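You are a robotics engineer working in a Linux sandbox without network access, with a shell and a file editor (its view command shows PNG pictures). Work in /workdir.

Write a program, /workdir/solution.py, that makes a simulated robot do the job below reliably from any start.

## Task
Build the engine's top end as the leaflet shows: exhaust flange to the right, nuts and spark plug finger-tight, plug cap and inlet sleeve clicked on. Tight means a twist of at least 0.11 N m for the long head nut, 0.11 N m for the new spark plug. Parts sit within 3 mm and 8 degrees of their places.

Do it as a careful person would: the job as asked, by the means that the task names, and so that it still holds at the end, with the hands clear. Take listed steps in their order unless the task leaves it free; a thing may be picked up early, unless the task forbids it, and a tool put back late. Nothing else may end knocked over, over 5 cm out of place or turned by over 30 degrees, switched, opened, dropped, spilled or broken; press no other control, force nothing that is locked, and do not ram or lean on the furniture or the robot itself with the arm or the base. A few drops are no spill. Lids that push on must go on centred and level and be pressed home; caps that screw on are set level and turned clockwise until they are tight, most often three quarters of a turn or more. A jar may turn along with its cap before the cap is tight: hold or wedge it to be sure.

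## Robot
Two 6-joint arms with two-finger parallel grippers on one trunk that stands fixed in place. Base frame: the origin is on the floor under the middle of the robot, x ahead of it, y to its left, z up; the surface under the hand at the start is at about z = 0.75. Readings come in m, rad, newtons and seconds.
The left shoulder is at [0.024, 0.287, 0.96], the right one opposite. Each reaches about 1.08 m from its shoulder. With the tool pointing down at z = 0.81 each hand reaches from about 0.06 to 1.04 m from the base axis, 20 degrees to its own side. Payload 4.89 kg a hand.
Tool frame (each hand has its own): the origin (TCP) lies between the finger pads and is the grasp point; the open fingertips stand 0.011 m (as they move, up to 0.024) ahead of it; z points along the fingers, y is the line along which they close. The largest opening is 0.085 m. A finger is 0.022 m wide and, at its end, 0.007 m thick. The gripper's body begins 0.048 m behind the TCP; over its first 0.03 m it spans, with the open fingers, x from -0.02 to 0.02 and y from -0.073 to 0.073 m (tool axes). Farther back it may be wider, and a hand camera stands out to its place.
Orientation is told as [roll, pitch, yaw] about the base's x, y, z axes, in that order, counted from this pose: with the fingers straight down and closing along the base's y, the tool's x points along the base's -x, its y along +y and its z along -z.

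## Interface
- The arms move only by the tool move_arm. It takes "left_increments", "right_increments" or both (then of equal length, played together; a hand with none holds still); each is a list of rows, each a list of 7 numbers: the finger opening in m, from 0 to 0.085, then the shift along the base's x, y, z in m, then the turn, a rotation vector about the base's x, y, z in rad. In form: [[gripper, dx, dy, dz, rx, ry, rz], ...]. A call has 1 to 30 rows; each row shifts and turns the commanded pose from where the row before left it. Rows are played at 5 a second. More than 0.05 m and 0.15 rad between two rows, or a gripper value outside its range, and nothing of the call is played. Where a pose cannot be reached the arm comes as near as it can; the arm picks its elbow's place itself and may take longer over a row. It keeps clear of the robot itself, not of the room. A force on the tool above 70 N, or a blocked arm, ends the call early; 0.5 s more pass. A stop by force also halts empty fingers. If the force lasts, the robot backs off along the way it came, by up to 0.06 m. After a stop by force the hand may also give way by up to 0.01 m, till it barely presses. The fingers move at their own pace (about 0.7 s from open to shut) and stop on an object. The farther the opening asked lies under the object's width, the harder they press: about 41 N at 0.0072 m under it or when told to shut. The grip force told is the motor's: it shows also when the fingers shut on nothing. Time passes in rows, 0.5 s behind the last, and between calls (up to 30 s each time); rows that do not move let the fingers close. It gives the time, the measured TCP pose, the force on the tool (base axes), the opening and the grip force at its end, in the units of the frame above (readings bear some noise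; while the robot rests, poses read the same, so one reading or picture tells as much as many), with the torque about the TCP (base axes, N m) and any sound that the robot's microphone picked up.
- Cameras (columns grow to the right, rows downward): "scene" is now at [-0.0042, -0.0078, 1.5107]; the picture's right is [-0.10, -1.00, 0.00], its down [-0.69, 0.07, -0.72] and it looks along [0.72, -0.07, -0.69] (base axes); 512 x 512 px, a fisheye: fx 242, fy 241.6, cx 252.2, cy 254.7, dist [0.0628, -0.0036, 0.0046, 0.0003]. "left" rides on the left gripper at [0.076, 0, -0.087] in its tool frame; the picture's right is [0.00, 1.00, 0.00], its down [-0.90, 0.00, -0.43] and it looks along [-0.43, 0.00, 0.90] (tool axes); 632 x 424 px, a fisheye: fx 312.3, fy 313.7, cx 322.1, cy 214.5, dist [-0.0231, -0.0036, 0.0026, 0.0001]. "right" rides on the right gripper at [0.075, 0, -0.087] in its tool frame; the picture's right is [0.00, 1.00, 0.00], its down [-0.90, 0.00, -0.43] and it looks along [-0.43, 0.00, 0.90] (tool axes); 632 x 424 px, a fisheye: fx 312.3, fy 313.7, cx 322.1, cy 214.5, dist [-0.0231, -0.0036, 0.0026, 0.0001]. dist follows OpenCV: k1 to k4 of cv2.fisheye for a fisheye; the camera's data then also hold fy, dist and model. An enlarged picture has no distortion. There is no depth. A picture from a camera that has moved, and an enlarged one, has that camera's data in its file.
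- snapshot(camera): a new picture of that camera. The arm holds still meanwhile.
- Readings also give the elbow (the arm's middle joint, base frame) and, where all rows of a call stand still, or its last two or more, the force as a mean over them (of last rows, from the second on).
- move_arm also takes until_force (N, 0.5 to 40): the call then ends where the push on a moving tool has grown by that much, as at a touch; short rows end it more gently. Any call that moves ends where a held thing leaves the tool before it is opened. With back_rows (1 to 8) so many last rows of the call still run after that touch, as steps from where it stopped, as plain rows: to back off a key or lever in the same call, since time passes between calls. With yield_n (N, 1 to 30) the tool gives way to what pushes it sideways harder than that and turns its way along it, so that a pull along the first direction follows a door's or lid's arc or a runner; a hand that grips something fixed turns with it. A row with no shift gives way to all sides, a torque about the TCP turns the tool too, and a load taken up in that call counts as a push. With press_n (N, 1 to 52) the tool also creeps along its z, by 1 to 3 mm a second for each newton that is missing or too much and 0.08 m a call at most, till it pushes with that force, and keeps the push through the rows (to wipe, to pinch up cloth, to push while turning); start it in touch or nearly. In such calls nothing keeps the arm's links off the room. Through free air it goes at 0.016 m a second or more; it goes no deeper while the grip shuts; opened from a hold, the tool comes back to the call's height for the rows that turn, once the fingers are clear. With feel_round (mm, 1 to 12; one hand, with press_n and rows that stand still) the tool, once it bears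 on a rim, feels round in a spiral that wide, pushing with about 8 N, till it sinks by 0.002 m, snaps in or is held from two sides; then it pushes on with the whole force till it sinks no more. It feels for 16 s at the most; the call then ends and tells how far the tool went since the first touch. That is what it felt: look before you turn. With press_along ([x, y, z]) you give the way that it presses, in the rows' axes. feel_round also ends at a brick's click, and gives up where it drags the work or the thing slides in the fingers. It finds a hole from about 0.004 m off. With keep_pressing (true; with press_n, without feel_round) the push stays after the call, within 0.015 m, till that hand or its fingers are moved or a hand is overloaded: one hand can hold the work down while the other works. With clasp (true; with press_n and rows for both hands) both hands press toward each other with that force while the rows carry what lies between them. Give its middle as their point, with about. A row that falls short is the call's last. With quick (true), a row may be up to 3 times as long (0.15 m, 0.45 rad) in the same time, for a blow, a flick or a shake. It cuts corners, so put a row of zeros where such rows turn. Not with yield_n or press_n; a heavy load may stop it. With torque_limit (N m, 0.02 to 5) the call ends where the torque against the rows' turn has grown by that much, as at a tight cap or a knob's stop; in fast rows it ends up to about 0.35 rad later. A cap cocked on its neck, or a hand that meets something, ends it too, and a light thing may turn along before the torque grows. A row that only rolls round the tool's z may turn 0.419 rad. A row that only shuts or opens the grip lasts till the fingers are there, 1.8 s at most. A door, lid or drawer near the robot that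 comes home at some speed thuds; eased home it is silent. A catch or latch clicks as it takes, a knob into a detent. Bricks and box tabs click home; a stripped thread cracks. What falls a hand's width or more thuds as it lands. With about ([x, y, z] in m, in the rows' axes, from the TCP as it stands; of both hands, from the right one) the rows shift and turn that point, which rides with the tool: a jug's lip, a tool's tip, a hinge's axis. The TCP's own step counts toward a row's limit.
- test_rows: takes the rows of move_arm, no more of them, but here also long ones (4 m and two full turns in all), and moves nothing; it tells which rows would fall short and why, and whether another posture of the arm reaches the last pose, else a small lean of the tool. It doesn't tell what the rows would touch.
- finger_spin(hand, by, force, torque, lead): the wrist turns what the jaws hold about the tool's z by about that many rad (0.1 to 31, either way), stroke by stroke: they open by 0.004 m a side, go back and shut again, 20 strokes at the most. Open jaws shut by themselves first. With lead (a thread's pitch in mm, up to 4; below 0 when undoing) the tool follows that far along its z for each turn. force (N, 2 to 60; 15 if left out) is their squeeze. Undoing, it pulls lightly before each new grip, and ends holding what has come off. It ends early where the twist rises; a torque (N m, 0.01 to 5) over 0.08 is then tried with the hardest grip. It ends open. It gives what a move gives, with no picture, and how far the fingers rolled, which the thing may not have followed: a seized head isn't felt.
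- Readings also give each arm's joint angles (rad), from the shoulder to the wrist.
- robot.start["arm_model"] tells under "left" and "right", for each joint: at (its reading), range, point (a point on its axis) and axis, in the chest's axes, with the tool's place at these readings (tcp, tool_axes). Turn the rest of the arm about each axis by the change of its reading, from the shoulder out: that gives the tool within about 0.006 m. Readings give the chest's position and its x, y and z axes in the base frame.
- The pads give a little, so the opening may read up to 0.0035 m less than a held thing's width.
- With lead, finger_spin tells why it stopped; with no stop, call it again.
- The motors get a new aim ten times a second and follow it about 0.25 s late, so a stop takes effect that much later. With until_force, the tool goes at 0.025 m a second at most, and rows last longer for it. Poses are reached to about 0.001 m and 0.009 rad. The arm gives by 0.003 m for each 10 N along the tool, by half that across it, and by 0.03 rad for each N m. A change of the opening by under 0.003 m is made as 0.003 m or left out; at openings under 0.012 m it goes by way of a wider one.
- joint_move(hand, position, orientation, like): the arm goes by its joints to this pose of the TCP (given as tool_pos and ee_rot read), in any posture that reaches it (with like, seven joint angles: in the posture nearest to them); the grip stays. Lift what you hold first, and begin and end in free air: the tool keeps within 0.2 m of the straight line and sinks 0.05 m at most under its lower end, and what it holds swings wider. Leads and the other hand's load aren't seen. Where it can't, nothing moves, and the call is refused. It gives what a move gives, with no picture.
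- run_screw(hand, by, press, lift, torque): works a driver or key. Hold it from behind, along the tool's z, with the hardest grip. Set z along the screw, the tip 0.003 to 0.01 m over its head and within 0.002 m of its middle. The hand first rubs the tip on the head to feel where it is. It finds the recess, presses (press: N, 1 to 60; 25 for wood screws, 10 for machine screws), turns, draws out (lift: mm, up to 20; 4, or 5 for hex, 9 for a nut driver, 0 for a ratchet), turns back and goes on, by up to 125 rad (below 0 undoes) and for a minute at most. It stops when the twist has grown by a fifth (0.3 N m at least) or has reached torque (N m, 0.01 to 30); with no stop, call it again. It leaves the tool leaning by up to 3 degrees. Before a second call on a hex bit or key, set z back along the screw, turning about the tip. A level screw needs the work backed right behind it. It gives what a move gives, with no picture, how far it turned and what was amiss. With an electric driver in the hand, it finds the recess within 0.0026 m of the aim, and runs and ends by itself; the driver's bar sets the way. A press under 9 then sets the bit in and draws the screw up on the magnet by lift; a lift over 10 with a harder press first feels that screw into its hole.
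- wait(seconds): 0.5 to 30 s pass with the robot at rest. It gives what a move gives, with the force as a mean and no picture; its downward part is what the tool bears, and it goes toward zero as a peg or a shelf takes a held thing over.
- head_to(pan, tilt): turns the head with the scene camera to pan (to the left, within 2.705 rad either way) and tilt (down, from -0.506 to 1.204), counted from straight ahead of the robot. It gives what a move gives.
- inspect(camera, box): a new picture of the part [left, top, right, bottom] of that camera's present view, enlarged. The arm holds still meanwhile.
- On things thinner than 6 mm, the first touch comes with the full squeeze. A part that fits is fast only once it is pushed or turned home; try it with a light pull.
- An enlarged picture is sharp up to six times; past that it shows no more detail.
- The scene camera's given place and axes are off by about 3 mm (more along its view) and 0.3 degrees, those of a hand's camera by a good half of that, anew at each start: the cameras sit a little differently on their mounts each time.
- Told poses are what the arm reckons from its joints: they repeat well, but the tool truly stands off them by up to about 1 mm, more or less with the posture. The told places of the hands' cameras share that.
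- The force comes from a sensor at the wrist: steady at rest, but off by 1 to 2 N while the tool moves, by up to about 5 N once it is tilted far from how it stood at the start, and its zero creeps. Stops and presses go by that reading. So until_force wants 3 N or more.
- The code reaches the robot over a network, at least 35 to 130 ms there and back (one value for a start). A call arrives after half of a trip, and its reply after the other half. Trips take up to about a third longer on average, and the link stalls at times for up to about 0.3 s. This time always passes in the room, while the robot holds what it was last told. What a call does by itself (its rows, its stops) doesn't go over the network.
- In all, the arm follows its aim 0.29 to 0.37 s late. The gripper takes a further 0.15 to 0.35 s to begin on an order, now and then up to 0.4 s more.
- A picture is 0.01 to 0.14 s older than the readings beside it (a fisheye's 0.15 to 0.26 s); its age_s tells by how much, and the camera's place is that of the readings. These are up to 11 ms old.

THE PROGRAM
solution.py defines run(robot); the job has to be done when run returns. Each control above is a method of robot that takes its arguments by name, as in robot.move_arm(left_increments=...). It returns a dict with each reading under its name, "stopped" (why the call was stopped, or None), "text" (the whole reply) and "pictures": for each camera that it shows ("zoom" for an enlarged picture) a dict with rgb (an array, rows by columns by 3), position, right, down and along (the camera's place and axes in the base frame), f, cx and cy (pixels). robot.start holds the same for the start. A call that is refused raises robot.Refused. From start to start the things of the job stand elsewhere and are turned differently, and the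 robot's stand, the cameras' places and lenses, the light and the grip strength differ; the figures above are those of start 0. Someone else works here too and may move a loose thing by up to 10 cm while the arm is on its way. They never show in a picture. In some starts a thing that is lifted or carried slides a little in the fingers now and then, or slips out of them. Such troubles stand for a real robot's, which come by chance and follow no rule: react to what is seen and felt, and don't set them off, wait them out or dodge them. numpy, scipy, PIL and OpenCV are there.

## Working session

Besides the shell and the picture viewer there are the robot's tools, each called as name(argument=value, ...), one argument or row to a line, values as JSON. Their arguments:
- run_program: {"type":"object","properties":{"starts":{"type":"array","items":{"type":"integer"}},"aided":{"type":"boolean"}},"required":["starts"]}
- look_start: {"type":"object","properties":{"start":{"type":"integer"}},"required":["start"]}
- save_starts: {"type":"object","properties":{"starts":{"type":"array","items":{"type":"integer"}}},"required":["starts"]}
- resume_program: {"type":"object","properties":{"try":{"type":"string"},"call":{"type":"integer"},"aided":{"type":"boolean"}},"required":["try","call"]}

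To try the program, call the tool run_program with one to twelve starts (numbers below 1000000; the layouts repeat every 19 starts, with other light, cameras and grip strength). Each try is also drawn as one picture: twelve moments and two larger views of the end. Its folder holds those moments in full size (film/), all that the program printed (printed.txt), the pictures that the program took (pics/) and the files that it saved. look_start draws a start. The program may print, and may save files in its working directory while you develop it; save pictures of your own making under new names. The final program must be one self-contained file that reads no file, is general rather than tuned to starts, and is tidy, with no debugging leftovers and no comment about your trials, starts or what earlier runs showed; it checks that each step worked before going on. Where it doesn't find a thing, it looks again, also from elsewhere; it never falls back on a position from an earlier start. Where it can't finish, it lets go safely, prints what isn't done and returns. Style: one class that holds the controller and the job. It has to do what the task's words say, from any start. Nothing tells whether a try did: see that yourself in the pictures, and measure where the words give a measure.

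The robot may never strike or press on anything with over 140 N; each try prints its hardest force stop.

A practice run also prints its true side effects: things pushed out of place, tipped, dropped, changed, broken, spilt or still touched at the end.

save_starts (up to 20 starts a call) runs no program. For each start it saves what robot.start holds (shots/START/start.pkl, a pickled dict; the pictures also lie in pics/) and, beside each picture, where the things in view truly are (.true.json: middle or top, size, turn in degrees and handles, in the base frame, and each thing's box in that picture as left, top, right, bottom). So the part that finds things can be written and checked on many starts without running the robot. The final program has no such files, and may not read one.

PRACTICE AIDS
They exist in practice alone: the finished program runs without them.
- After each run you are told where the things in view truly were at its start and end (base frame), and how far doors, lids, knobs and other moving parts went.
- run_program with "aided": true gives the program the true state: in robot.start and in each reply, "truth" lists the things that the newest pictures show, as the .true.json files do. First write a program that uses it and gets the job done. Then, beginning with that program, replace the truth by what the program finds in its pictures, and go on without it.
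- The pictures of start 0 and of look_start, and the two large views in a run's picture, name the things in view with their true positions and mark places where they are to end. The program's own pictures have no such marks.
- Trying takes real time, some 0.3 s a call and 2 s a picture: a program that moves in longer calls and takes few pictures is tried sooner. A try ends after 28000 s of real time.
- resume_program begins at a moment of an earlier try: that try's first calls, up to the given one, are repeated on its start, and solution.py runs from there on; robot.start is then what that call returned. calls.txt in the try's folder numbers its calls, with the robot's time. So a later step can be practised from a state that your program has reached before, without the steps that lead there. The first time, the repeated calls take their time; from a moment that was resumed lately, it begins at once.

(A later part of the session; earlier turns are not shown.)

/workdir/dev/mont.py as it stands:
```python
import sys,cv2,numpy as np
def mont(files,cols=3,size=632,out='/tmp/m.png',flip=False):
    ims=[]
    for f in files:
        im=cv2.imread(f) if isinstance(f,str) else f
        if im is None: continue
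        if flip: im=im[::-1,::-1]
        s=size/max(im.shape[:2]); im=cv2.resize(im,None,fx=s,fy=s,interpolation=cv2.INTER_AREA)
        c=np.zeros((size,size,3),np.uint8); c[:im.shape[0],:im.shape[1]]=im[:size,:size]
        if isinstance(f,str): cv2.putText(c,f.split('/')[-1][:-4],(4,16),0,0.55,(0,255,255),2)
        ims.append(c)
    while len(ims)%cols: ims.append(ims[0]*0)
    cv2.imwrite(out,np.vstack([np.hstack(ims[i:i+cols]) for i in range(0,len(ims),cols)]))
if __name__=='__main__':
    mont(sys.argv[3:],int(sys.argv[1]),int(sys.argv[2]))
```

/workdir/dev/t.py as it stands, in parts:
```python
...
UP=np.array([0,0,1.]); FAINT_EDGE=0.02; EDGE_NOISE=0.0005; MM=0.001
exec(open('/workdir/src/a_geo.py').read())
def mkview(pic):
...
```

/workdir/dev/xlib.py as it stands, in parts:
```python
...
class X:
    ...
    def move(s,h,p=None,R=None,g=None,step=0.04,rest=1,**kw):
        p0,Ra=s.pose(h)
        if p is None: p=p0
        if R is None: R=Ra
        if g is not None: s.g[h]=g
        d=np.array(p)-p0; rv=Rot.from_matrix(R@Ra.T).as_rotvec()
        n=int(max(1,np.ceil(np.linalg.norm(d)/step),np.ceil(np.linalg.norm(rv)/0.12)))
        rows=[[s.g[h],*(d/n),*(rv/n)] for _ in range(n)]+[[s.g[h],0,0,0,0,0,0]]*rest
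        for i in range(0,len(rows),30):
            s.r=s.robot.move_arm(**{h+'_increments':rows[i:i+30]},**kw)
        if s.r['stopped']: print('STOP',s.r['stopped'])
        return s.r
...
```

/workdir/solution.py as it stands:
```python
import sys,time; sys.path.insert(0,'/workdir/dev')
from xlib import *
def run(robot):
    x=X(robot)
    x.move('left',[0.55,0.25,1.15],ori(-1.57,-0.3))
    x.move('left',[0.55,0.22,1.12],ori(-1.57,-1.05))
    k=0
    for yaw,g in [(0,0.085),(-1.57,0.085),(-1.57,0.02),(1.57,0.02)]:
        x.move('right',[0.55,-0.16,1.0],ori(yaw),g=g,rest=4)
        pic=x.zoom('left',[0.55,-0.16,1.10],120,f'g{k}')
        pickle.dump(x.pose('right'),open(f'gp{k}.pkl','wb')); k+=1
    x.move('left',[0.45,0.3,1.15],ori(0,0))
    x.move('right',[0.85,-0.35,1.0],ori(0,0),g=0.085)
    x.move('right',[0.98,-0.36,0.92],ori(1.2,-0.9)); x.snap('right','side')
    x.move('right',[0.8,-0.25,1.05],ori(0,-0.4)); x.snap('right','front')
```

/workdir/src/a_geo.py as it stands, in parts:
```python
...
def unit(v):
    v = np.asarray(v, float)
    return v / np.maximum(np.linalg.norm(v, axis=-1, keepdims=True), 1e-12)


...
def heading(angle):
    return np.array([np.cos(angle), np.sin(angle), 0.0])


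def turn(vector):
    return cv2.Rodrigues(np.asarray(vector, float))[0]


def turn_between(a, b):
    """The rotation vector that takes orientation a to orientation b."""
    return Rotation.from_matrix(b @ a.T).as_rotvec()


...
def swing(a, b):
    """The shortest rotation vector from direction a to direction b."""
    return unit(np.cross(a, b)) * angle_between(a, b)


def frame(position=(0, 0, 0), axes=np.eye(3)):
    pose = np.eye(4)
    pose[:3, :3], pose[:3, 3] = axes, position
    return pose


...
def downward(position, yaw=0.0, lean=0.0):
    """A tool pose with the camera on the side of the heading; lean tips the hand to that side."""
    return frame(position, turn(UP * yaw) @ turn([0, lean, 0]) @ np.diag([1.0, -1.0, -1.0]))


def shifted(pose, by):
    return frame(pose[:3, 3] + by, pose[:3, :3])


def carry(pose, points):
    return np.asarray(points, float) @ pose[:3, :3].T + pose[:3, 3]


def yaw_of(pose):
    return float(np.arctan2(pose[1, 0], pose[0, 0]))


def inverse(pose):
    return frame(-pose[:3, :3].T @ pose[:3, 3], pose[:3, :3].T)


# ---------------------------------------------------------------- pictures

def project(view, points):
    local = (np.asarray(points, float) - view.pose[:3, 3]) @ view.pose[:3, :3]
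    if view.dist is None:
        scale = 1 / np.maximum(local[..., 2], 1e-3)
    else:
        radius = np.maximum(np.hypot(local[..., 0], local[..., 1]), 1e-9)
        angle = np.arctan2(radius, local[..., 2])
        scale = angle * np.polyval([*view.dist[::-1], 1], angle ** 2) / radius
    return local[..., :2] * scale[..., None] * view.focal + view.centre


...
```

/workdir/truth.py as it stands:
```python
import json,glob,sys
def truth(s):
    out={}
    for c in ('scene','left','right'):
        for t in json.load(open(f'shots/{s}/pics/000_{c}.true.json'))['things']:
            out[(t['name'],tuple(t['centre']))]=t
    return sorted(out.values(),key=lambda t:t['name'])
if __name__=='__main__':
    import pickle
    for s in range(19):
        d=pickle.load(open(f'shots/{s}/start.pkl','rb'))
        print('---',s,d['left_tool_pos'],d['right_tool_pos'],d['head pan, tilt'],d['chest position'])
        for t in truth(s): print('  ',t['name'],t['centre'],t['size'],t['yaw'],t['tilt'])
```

View /tmp/m.png

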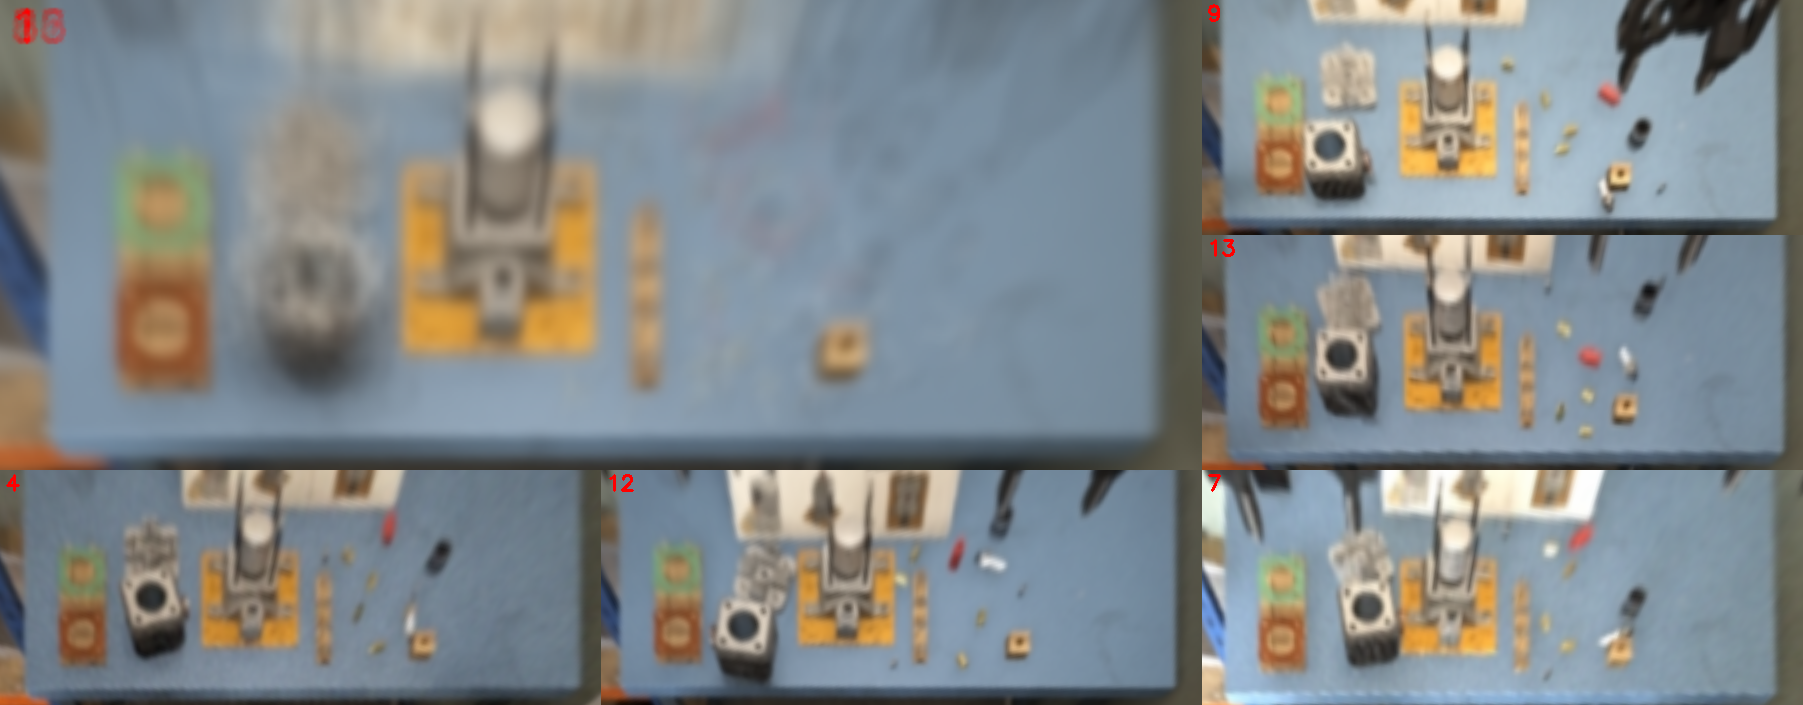

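```bash
cd /workdir
cat > src/0_head.py <<'E'
"""Builds the top end of the engine with two arms, guided by the cameras and by touch.

Every part has an edge model. A part is found by matching its model in a plan view, measured by
fitting the model to close pictures, measured again in the fingers, put in its place under a force
guard, and looked at once more before the next step. Lengths are metres; MM marks millimetres.
"""
import itertools
from types import SimpleNamespace

import cv2
import numpy as np
from scipy.spatial.transform import Rotation

MM = 0.001
UP = np.array([0.0, 0.0, 1.0])
HANDS = ("left", "right")
BENCH_HEIGHT = 0.75
WIDE_OPEN = 0.085
ROLL_LIMIT = 2.95
FAINT_EDGE = 0.02
EDGE_NOISE = 0.5 * MM
QUARTERS = [(1, 1), (-1, 1), (-1, -1), (1, -1)]
STUDS = [np.array([a, b, 0.0]) * 32.5 * MM for a, b in QUARTERS]
STUD_TOP = 153 * MM
PISTON_TOP = 110 * MM
DECK = 48 * MM
SPIGOT = np.array([-82.0, 0.0, 53.4]) * MM


class Setback(Exception):
    """A step went wrong in a way that another attempt may put right."""


class Unfinished(Exception):
    """The job cannot go on."""


E
cat > src/b_space.py <<'E'


# ---------------------------------------------------------------- room for the hand

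def box(pose, low, high):
    """A box given by two corners (mm) in a pose, as (middle, axes, half sizes)."""
    low, high = np.array(low) * MM, np.array(high) * MM
    return carry(pose, (low + high) / 2), pose[:3, :3], (high - low) / 2


def box_distances(points, boxes):
    """Signed distances, points by boxes."""
    middle, axes, half = (np.array(column) for column in zip(*boxes))
    out = abs(np.einsum("pbi,bij->pbj", points[:, None] - middle, axes)) - half
    return np.linalg.norm(np.maximum(out, 0), axis=-1) + np.minimum(out.max(-1), 0)


def clearance(balls, boxes):
    return float((box_distances(balls[:, :3], boxes) - balls[:, 3:]).min())


def tip_reach(opening):
    """How far the fingertips stand ahead of the TCP."""
    return float(np.interp(opening / MM, [0, 12, 25, 40, 60, 85], [24.3, 24.3, 23.8, 22.5, 18.7, 11.0])) * MM


def hand_balls(opening):
    """The gripper with its camera as balls (x, y, z, radius) in the tool frame."""
    half, tip = opening / 2 / MM, tip_reach(opening) / MM
    balls = [(0, 0, -118, 39), (0, 0, -155, 39), (0, 0, -195, 41), (-42, 0, -92, 17), (-42, 0, -108, 17),
             (82, 0, -97, 21), (55, 0, -114, 10), (0, 0, -68, 22)]
    for side in (-1, 1):
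        for x in (-7.5, 0, 7.5):
            balls += [(x, side * (half + 3.5), tip - back, 3.5) for back in (3.5, 9, 16, 24, 32)]
        for x in (-5, 5):
            balls += [(x, side * (half + 7), tip - back, 6.5) for back in (12, 22, 32)]
            balls += [(x, side * (half + out), tip - 45, 10) for out in (9, 22)]
            balls += [(x, side * (half / 2 + 38), tip / 2 - 57, 11), (x, side * 64, -68 - half / 3, 11)]
        balls += [(0, side * 20, -48, 20), (0, side * 30, -80, 21)]
    return np.array(balls) * MM


def finger_boxes(opening):
    """The fingers and their links in the tool frame, for what they hide from the camera."""
    half, tip = opening / 2 / MM, tip_reach(opening) / MM
    return [box(frame(), (-x, min(side * inner, side * outer), tip - far), (x, max(side * inner, side * outer), tip - near))
            for side in (-1, 1) for x, inner, outer, near, far in
            ((11.5, half + 0.6, half + 8, 0, 40), (9, half + 6, half + 14, 5, 40), (20, half + 1, half + 50, 36, 110))]


def unhidden(edges, eye, inside):
    """The edges from which the way to the eye does not pass through a solid."""
    steps = np.geomspace(0.8, 130, 36) * MM
    points = edges[:, None, :3] + unit(eye - edges[:, :3])[:, None] * steps[:, None]
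    return edges[~inside(points.reshape(-1, 3)).reshape(len(edges), -1).any(1)]
E
cat > src/d_control.py <<'E'


class TopEndBuilder:
    """Drives the two arms and does the job."""

    def __init__(self, robot):
        self.robot = robot
        self.reading = robot.start
        self.arms = {hand: self.read_arm(hand) for hand in HANDS}
        self.fixtures = {}
        self.loose = []
        self.fitted = []

    # ------------------------------------------------------------ readings and arm geometry

    def read_arm(self, hand):
        model = self.reading["arm_model"][hand]
        point, across = np.array(model["point"]), np.array(model["axis"][1])
        wrist = point[5] + np.array(model["axis"][5]) * ((point[6] - point[5]) @ model["axis"][5])
        picture = self.reading["pictures"][hand]
        view = make_view(picture)
        return SimpleNamespace(
            base=point[0] + self.reading["chest position"], side=(point[4] - point[5]) @ across,
            upper=np.linalg.norm(np.cross(point[3] - point[0], across)),
            fore=np.linalg.norm(np.cross(point[4] - point[3], across)),
            knuckle=np.linalg.norm(wrist - point[5]), length=np.linalg.norm(wrist - model["tcp"]),
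            aim=self.tool(hand), opening=WIDE_OPEN, held=None, engine=None,
            lens=view, mount=inverse(self.tool(hand)) @ view.pose, correction=frame())

    def tool(self, hand):
        axes = Rotation.from_euler("xyz", self.reading[hand + "_ee_rot"]).as_matrix() @ np.diag([-1.0, 1.0, -1.0])
        return frame(self.reading[hand + "_tool_pos"], axes)

    def gap(self, hand):
        return self.reading[hand + "_finger_gap"]

    def force(self, hand):
        return np.array(self.reading[hand + "_force"])

    def wrist_axes(self, hand, position, along):
        """The wrist's middle, the elbow's axis and the axis about which the tool swings."""
        arm = self.arms[hand]
        wrist = position - arm.length * along
        out = wrist[:2] - arm.base[:2]
        bearing = np.arctan2(out[1], out[0]) + np.arcsin(np.clip(arm.side / np.linalg.norm(out), -1, 1))
        across = heading(bearing + np.pi / 2)
        return wrist, across, unit(np.cross(along, across))

    def roll(self, hand, pose):
        """The turn of the last joint at a tool pose."""
        _, _, hinge = self.wrist_axes(hand, pose[:3, 3], pose[:3, 2])
        return float(np.arctan2(-pose[:3, 1] @ hinge, -pose[:3, 0] @ hinge))

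    def rolled(self, hand, position, along, roll):
        """The tool pose with this place, direction and turn of the last joint."""
        _, _, hinge = self.wrist_axes(hand, position, along)
        x = turn(-along * roll) @ -hinge
        return frame(position, np.column_stack([x, np.cross(along, x), along]))

    def arm_balls(self, hand, pose):
        """Wrist and forearm as balls in the base frame; None where the pose is out of reach."""
        arm = self.arms[hand]
        wrist, across, hinge = self.wrist_axes(hand, pose[:3, 3], pose[:3, 2])
        knuckle = wrist - arm.knuckle * hinge
        end = knuckle + arm.side * across
        span = np.linalg.norm(end - arm.base)
        awkward = abs(pose[:3, 2] @ across) > 0.9 or pose[:3, 2] @ np.cross(across, UP) < -0.62
        if awkward or not 0.2 < span < arm.upper + arm.fore - 0.006 or abs(self.roll(hand, pose)) > ROLL_LIMIT:
            return None
        reach = (end - arm.base) / span
        foot = (span ** 2 + arm.upper ** 2 - arm.fore ** 2) / (2 * span)
        elbow = arm.base + foot * reach + np.sqrt(arm.upper ** 2 - foot ** 2) * np.cross(reach, across)
        return np.array([[*wrist, 0.058], [*knuckle, 0.062], [*(knuckle + end) / 2, 0.06],
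                         *[[*(end + share * (elbow - end)), 0.075] for share in (0, 0.15, 0.3, 0.5, 0.75, 1)]])

    def room(self, hand, pose, boxes, opening=None, load=None):
        """How far arm, hand and load (balls in the tool frame) keep from the boxes; -1 if out of reach."""
        limbs = self.arm_balls(hand, pose)
        if limbs is None:
            return -1.0
        balls = hand_balls(self.arms[hand].opening if opening is None else opening)
        if load is not None:
            balls = np.vstack([balls, load])
        return clearance(np.vstack([limbs, np.column_stack([carry(pose, balls[:, :3]), balls[:, 3]])]), boxes)

    # ------------------------------------------------------------ moving

    def play(self, hand, poses, **options):
        """Play tool poses as rows. Gives the reason if the arm was stopped early."""
        arm = self.arms[hand]
        for first in range(0, len(poses), 30):
            chain = [arm.aim, *poses[first:first + 30]]
            rows = [[arm.opening, *(b[:3, 3] - a[:3, 3]).tolist(), *turn_between(a[:3, :3], b[:3, :3]).tolist()]
                    for a, b in zip(chain, chain[1:])]
            self.reading = self.robot.move_arm(**{hand + "_increments": rows}, **options)
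            arm.aim = chain[-1]
            if self.reading["stopped"] or "press_n" in options:
                arm.aim = self.tool(hand)
            if self.reading["stopped"]:
                return self.reading["stopped"]
        return None

    def path(self, hand, start, goal, pace=0.04):
        """Poses along a straight line, eased at both ends, with the last joint inside its range."""
        tip = swing(start[:3, 2], goal[:3, 2])
        first, last = self.roll(hand, start), self.roll(hand, goal)
        shift = goal[:3, 3] - start[:3, 3]
        count = int(max(1, 1.5 * np.linalg.norm(shift) / pace, 1.5 * (np.linalg.norm(tip) + abs(last - first)) / 0.14))
        while True:
            shares = np.linspace(0, 1, count + 2)[1:]
            poses = [self.rolled(hand, start[:3, 3] + s * shift, turn(s * tip) @ start[:3, 2], first + s * (last - first))
                     for s in shares ** 2 * (3 - 2 * shares)]
            if all(np.linalg.norm(turn_between(a[:3, :3], b[:3, :3])) < 0.148 for a, b in zip([start, *poses], poses)):
                return poses
            count += 1 + count // 8

    def glide(self, hand, *goals, pace=0.04):
        """Go through the goals in straight lines and come to rest."""
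        poses = [self.arms[hand].aim]
        for goal in goals:
            poses += self.path(hand, poses[-1], goal, pace)
        stopped = self.play(hand, poses[1:] + [poses[-1]])
        if stopped:
            raise Setback(f"the {hand} arm {stopped}")

    def travel(self, hand, goal):
        """Rise, cross at the lowest height that is clear of everything, and sink to the goal."""
        arm = self.arms[hand]
        start, boxes = arm.aim, self.obstacles()
        load = None if arm.held is None else load_balls(arm.held)
        lowest = max(start[2, 3], goal[2, 3])
        best = None
        for height, back in itertools.product(lowest + np.arange(0, 0.26, 0.025), (0, 0.08)):
            ends = [frame([*pose[:2, 3], height], pose[:3, :3]) for pose in (start, goal)]
            stops = [ends[0], shifted(ends[0], [-back, 0, 0]), shifted(ends[1], [-back, 0, 0]), ends[1]] if back else ends
            crossing = [pose for a, b in zip(stops, stops[1:]) for pose in self.path(hand, a, b, 0.025)]
            room = min(self.room(hand, pose, boxes, load=load) for pose in crossing)
            if best is None or room > best[0] + 0.002:
                best = room, stops
            if room > 0.012:
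                break
        if best[0] < -0.005:
            raise Setback(f"no clear way for the {hand} hand")
        stops = [pose for pose, before in zip([*best[1], goal], [start, *best[1]]) if not np.allclose(pose, before, atol=1e-4)]
        self.glide(hand, *stops, pace=0.045 if arm.held is None else 0.03)

    def settle(self, hand, goal):
        """Reach a pose closely. The arm ignores very small steps, so each correction comes from above."""
        arm = self.arms[hand]
        self.glide(hand, goal, pace=0.015)
        for _ in range(3):
            miss = goal[:3, 3] - self.tool(hand)[:3, 3]
            twist = turn_between(self.tool(hand)[:3, :3], goal[:3, :3])
            if np.linalg.norm(miss[:2]) < 0.3 * MM and abs(miss[2]) < 0.6 * MM and np.linalg.norm(twist) < 0.005:
                return
            arm.aim = frame(goal[:3, 3] - 0.8 * miss, turn(-0.8 * twist) @ goal[:3, :3])
            self.play(hand, [shifted(goal, 3 * MM * UP), goal, goal])

    def feel(self, hand, by, force, step=2 * MM):
        """Shift the tool until the push on it grows by force. Tells whether it was stopped."""
        start, count = self.arms[hand].aim, int(np.ceil(np.linalg.norm(by) / step))
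        return self.play(hand, [shifted(start, np.asarray(by) * k / count) for k in range(1, count + 1)], until_force=force) is not None

    def set_jaws(self, hand, opening):
        arm = self.arms[hand]
        arm.opening = float(np.clip(opening, 0, WIDE_OPEN))
        self.play(hand, [arm.aim] * 3)

    def park(self, hand):
        base = self.arms[hand].base
        goal = downward([0.42, 0.8 * base[1], BENCH_HEIGHT + 0.33], np.pi)
        if not np.allclose(self.arms[hand].aim, goal, atol=0.01):
            self.travel(hand, goal)

    def take_over(self, hand):
        """Clear the bench for one hand by parking the other."""
        self.park(HANDS[1 - HANDS.index(hand)])

    # ------------------------------------------------------------ taking pictures

    def camera(self, hand, pose):
        """The hand's camera as it would be at a tool pose."""
        arm = self.arms[hand]
        return SimpleNamespace(**{**vars(arm.lens), "pose": pose @ arm.mount @ arm.correction})

    def look(self, hand, point, radius):
        """An enlarged picture of the surroundings of a point, from where the hand stands."""
        tool = self.tool(hand)
        lens = self.camera(hand, tool)
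        middle = project(lens, point)
        half = max(lens.focal[0] * np.arctan(radius / np.linalg.norm(point - lens.pose[:3, 3])), 45)
        size = np.array(lens.image.shape[1::-1])
        low = np.clip(middle - half, 0, size - 60)
        high = np.clip(middle + half, low + 60, size)
        self.reading = self.robot.inspect(camera=hand, box=[int(v) for v in (*low, *high)])
        view = make_view(self.reading["pictures"]["zoom"])
        view.pose = view.pose @ self.arms[hand].correction
        view.tool, view.gap = self.tool(hand), self.gap(hand)
        return view

    def viewpoint(self, hand, point, distance, slant=0.15, side=None):
        """A tool pose from which the camera sees a point freely, about slant off the vertical.

        side is the wished heading from the point to the camera.
        """
        arm, boxes = self.arms[hand], self.obstacles()
        tall = [b for b in boxes if box_distances(point[None], [b])[0, 0] > 0.02]
        wish = yaw_of(arm.aim) if side is None else side
        options = itertools.product(wish + np.radians([0, 30, -30, 60, -60, 90, -90, 135, -135, 180]),
                                    slant + np.array([0, 0.2, 0.4]), (0, -0.25, 0.25, 0.5), (1, 1.3))
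        costs = lambda o: abs(o[0] - wish) * (0.15 if side is None else 0.6) + 2 * (o[1] - slant) + abs(o[2]) + o[3]
        for yaw, off, lean, farther in sorted(options, key=costs):
            if not -0.02 < off - lean < 0.56:
                continue
            eye = point + distance * farther * (np.cos(off) * UP + np.sin(off) * heading(yaw))
            pose = downward((0, 0, 0), yaw, lean)
            pose = shifted(pose, eye - (pose @ arm.mount)[:3, 3])
            sight = point + np.outer(np.linspace(0.05, 1, 20), eye - point)
            if self.room(hand, pose, boxes) > 0.015 and box_distances(sight, tall).min() > 0.008:
                return pose
        return None

    def look_from_above(self, hand, point, radius, distance, slant=0.15, side=None):
        pose = self.viewpoint(hand, point, distance, slant, side)
        if pose is None:
            return None
        self.travel(hand, pose)
        return self.look(hand, point, radius)
E
python3 - <<'E'
s=open('/workdir/src/a_geo.py').read()
s=s.replace('''def project(view, points):''','''def make_view(picture):
    axes = np.column_stack([picture["right"], picture["down"], picture["along"]])
    return SimpleNamespace(
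        image=cv2.GaussianBlur(picture["rgb"].astype(np.float32) / 255, (0, 0), 0.7),
        pose=frame(picture["position"], Rotation.from_matrix(axes).as_matrix()), dist=picture.get("dist"),
        focal=np.array([picture["f"], picture.get("fy", picture["f"])]), centre=np.array([picture["cx"], picture["cy"]]))


def project(view, points):''',1)
open('/workdir/src/a_geo.py','w').write(s)
E
```

```text
(no output)
```

```bash
cd /workdir && ls -la . dev src && cat src/0_head.py src/a_geo.py
```

```text
.:
total 44
drwxr-xr-x  8 agent agent 4096 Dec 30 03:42 .
drwxr-xr-x 22 root  root  4096 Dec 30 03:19 ..
drwxr-xr-x  3 agent agent 4096 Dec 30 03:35 dev
drwxr-xr-x  2 agent agent 4096 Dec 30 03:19 pics
drwxr-xr-x  7 agent agent 4096 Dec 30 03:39 runs
drwxr-xr-x 21 agent agent 4096 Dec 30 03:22 shots
-rw-r--r--  1 agent agent  716 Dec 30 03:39 solution.py
drwxr-xr-x  2 agent agent 4096 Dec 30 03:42 src
drwxr-xr-x  3 agent agent 4096 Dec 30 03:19 start0
-rw-r--r--  1 agent agent  587 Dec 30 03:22 truth.py

dev:
total 40
drwxr-xr-x 3 agent agent 4096 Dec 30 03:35 .
drwxr-xr-x 8 agent agent 4096 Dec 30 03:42 ..
drwxr-xr-x 2 agent agent 4096 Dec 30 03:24 __pycache__
-rw-r--r-- 1 agent agent 1203 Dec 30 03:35 m2.py
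-rw-r--r-- 1 agent agent 1901 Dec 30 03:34 m_engine.py
-rw-r--r-- 1 agent agent 2265 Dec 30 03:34 m_parts.py
-rw-r--r-- 1 agent agent 1290 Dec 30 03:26 meas.py
-rw-r--r-- 1 agent agent  759 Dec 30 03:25 mont.py
-rw-r--r-- 1 agent agent 1892 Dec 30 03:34 t.py
-rw-r--r-- 1 agent agent 3488 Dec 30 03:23 xlib.py

src:
total 40
drwxr-xr-x 2 agent agent  4096 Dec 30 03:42 .
drwxr-xr-x 8 agent agent  4096 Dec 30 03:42 ..
-rw-r--r-- 1 agent agent  1053 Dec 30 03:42 0_head.py
-rw-r--r-- 1 agent agent  8942 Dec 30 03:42 a_geo.py
-rw-r--r-- 1 agent agent  2657 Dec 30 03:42 b_space.py
-rw-r--r-- 1 agent agent 11895 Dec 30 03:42 d_control.py
"""Builds the top end of the engine with two arms, guided by the cameras and by touch.

Every part has an edge model. A part is found by matching its model in a plan view, measured by
fitting the model to close pictures, measured again in the fingers, put in its place under a force
guard, and looked at once more before the next step. Lengths are metres; MM marks millimetres.
"""
import itertools
from types import SimpleNamespace

import cv2
import numpy as np
from scipy.spatial.transform import Rotation

MM = 0.001
UP = np.array([0.0, 0.0, 1.0])
HANDS = ("left", "right")
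BENCH_HEIGHT = 0.75
WIDE_OPEN = 0.085
ROLL_LIMIT = 2.95
FAINT_EDGE = 0.02
EDGE_NOISE = 0.5 * MM
QUARTERS = [(1, 1), (-1, 1), (-1, -1), (1, -1)]
STUDS = [np.array([a, b, 0.0]) * 32.5 * MM for a, b in QUARTERS]
STUD_TOP = 153 * MM
PISTON_TOP = 110 * MM
DECK = 48 * MM
SPIGOT = np.array([-82.0, 0.0, 53.4]) * MM


class Setback(Exception):
    """A step went wrong in a way that another attempt may put right."""


class Unfinished(Exception):
    """The job cannot go on."""


# ---------------------------------------------------------------- geometry

def unit(v):
    v = np.asarray(v, float)
    return v / np.maximum(np.linalg.norm(v, axis=-1, keepdims=True), 1e-12)


def wrap(angle, period=2 * np.pi):
    return (angle + period / 2) % period - period / 2


def heading(angle):
    return np.array([np.cos(angle), np.sin(angle), 0.0])


def turn(vector):
    return cv2.Rodrigues(np.asarray(vector, float))[0]


def turn_between(a, b):
    """The rotation vector that takes orientation a to orientation b."""
    return Rotation.from_matrix(b @ a.T).as_rotvec()


def angle_between(a, b):
    return float(np.arccos(np.clip(unit(a) @ unit(b), -1, 1)))


def swing(a, b):
    """The shortest rotation vector from direction a to direction b."""
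    return unit(np.cross(a, b)) * angle_between(a, b)


def frame(position=(0, 0, 0), axes=np.eye(3)):
    pose = np.eye(4)
    pose[:3, :3], pose[:3, 3] = axes, position
    return pose


def upright(position, yaw=0.0):
    return frame(position, turn(UP * yaw))


def lying(position, yaw):
    """A pose whose z axis lies level along the heading, with its x axis up."""
    along = heading(yaw)
    return frame(position, np.column_stack([UP, np.cross(along, UP), along]))


def downward(position, yaw=0.0, lean=0.0):
    """A tool pose with the camera on the side of the heading; lean tips the hand to that side."""
    return frame(position, turn(UP * yaw) @ turn([0, lean, 0]) @ np.diag([1.0, -1.0, -1.0]))


def shifted(pose, by):
    return frame(pose[:3, 3] + by, pose[:3, :3])


def carry(pose, points):
    return np.asarray(points, float) @ pose[:3, :3].T + pose[:3, 3]


def yaw_of(pose):
    return float(np.arctan2(pose[1, 0], pose[0, 0]))


def inverse(pose):
    return frame(-pose[:3, :3].T @ pose[:3, 3], pose[:3, :3].T)


# ---------------------------------------------------------------- pictures

def make_view(picture):
    axes = np.column_stack([picture["right"], picture["down"], picture["along"]])
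    return SimpleNamespace(
        image=cv2.GaussianBlur(picture["rgb"].astype(np.float32) / 255, (0, 0), 0.7),
        pose=frame(picture["position"], Rotation.from_matrix(axes).as_matrix()), dist=picture.get("dist"),
        focal=np.array([picture["f"], picture.get("fy", picture["f"])]), centre=np.array([picture["cx"], picture["cy"]]))


def project(view, points):
    local = (np.asarray(points, float) - view.pose[:3, 3]) @ view.pose[:3, :3]
    if view.dist is None:
        scale = 1 / np.maximum(local[..., 2], 1e-3)
    else:
        radius = np.maximum(np.hypot(local[..., 0], local[..., 1]), 1e-9)
        angle = np.arctan2(radius, local[..., 2])
        scale = angle * np.polyval([*view.dist[::-1], 1], angle ** 2) / radius
    return local[..., :2] * scale[..., None] * view.focal + view.centre


def sample(view, pixels):
    """Colours at an array (rows, columns, 2) of pixel places; NaN outside the picture."""
    pixels = np.clip(pixels, -9, 9999).astype(np.float32)
    return cv2.remap(view.image, pixels[..., 0], pixels[..., 1], cv2.INTER_LINEAR,
                     borderMode=cv2.BORDER_CONSTANT, borderValue=(np.nan,) * 3)


def colours(view, points):
    return sample(view, project(view, points)[None])[0]


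def plan_grid(pose, half, step):
    """Points of a square patch in the xy plane of a pose; rows run along x, columns along y."""
    count = int(round(half / step))
    line = np.arange(-count, count + 1) * step
    x, y = np.meshgrid(line, line, indexing="ij")
    return carry(pose, np.stack([x, y, np.zeros_like(x)], -1))


# ---------------------------------------------------------------- edge models
# An edge set has rows of (point, tangent, shade). Shade +1 or -1 asks for the brighter side to
# lie right or left of the tangent as the camera sees it; 0 takes either.

def ring(radius, z=0.0, x=0.0, y=0.0, shade=0, count=32, arc=(0, 2 * np.pi)):
    """A circle about z; seen from above, shade +1 means brighter outside."""
    a = arc[0] + (np.arange(count) + 0.5) * (arc[1] - arc[0]) / count
    c, s, one = np.cos(a), np.sin(a), np.ones(count)
    return np.column_stack([x + radius * c, y + radius * s, z * one, -s, c, 0 * one, shade * one])


def line(a, b, shade=0, count=12):
    a, b = np.asarray(a, float), np.asarray(b, float)
    points = a + np.outer((np.arange(count) + 0.5) / count, b - a)
    return np.column_stack([points, np.tile([*unit(b - a), shade], (count, 1))])


def outline(corners, z, shade=0, count=12, trim=0.0):
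    """The sides of a polygon given counter-clockwise, each cut short by trim at both ends."""
    corners = np.column_stack([corners, np.full(len(corners), z)])
    return np.vstack([line(a + trim * unit(b - a), b - trim * unit(b - a), shade, count)
                      for a, b in zip(corners, np.roll(corners, -1, 0))])


def flanks(eye, radius, low, high, x=0.0, y=0.0, shade=0, count=10):
    """The two outlines of a cylinder along z as seen from eye; shade +1 means brighter outside."""
    bearing = np.arctan2(eye[1] - y, eye[0] - x)
    spread = np.arccos(radius / max(np.hypot(eye[0] - x, eye[1] - y), 1.5 * radius))
    right, left = ([x + radius * np.cos(a), y + radius * np.sin(a)] for a in (bearing + spread, bearing - spread))
    return np.vstack([line([*right, low], [*right, high], shade, count), line([*left, high], [*left, low], shade, count)])


def placed(pose, edges):
    return np.column_stack([carry(pose, edges[:, :3]), edges[:, 3:6] @ pose[:3, :3].T, edges[:, 6]])


def edge_pixels(view, edges):
    """Where edges fall in a picture, their normals there, and pixels per metre at each."""
    at = project(view, edges[:, :3])
    along = unit(project(view, edges[:, :3] + 1e-4 * edges[:, 3:6]) - at)
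    scale = view.focal[0] / np.linalg.norm(edges[:, :3] - view.pose[:3, 3], axis=1)
    return at, np.column_stack([-along[:, 1], along[:, 0]]), scale


def edge_contrast(view, at, normal, shade, offsets):
    """The step in colour across each edge at each offset along its normal."""
    along = np.column_stack([normal[:, 1], -normal[:, 0]])
    places = at[:, None] + offsets[None, :, None] * normal[:, None]
    step = sum(sample(view, places + normal[:, None] + k * along[:, None])
               - sample(view, places - normal[:, None] + k * along[:, None]) for k in (-1.5, 0, 1.5)) / 3
    size = np.linalg.norm(step, axis=-1)
    return np.where(step.sum(-1) * shade[:, None] < 0, 0 * size, size)


def find_edges(view, edges, reach):
    """For each model edge: the nearest clear picture edge within reach (m), its normal and a weight."""
    at, normal, scale = edge_pixels(view, edges)
    span = np.maximum(reach * scale, 1.5)
    offsets = np.arange(-int(span.max() + 1.5), int(span.max() + 1.5) + 1, dtype=float)
    size = np.nan_to_num(edge_contrast(view, at, normal, edges[:, 6], offsets))
    before, middle, after = size[:, :-2], size[:, 1:-1], size[:, 2:]
    nearness = np.exp(-0.5 * (offsets[1:-1] / span[:, None] / 0.7) ** 2) * (abs(offsets[1:-1]) <= span[:, None] + 0.5)
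    merit = np.sqrt(middle) * nearness * ((middle >= before) & (middle > after))
    rows, best = np.arange(len(at)), merit.argmax(1)
    b, m, a = before[rows, best], middle[rows, best], after[rows, best]
    offset = offsets[1:-1][best] + np.clip(0.5 * (a - b) / np.maximum(2 * m - a - b, 1e-6), -0.5, 0.5)
    weight = np.clip((m - FAINT_EDGE) / (3 * FAINT_EDGE), 0, 1) * (merit[rows, best] > 0)
    return at + offset[:, None] * normal, normal / scale[:, None], weight


def fit_edges(scene, spread, reaches):
    """Find the values that lay a model's edges on the pictures' edges.

    scene(values) lists (view, edges); spread says how far each value may stray from zero.
    Gives the values and the share of the edges that then have a picture edge close by.
    """
    spread = np.asarray(spread, float)
    values = np.zeros(len(spread))
    for reach in reaches:
        found = [find_edges(view, edges, reach) for view, edges in scene(values)]
        weight = np.concatenate([w for _, _, w in found])

        def misses(trial):
            return np.concatenate([((project(view, edges[:, :3]) - target) * normal).sum(1)
                                   for (view, edges), (target, normal, _) in zip(scene(trial), found)])

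        miss = misses(values)
        slope = np.column_stack([(misses(values + 1e-3 * nudge) - miss) / 1e-3 for nudge in np.diag(spread)])
        step = np.zeros(len(spread))
        for width in (reach, reach / 2, reach / 3, reach / 3):
            trust = weight / (1 + ((miss + slope @ step) / width) ** 2) ** 2 / EDGE_NOISE ** 2
            step = -np.linalg.solve(slope.T @ (slope * trust[:, None]) + np.eye(len(spread)),
                                    slope.T @ (trust * miss) + values / spread)
        values = values + step * spread
    close = abs(miss + slope @ step) < max(0.6 * reaches[-1], 0.0002)
    return values, float(np.mean(close * np.minimum(2 * weight, 1)))
```

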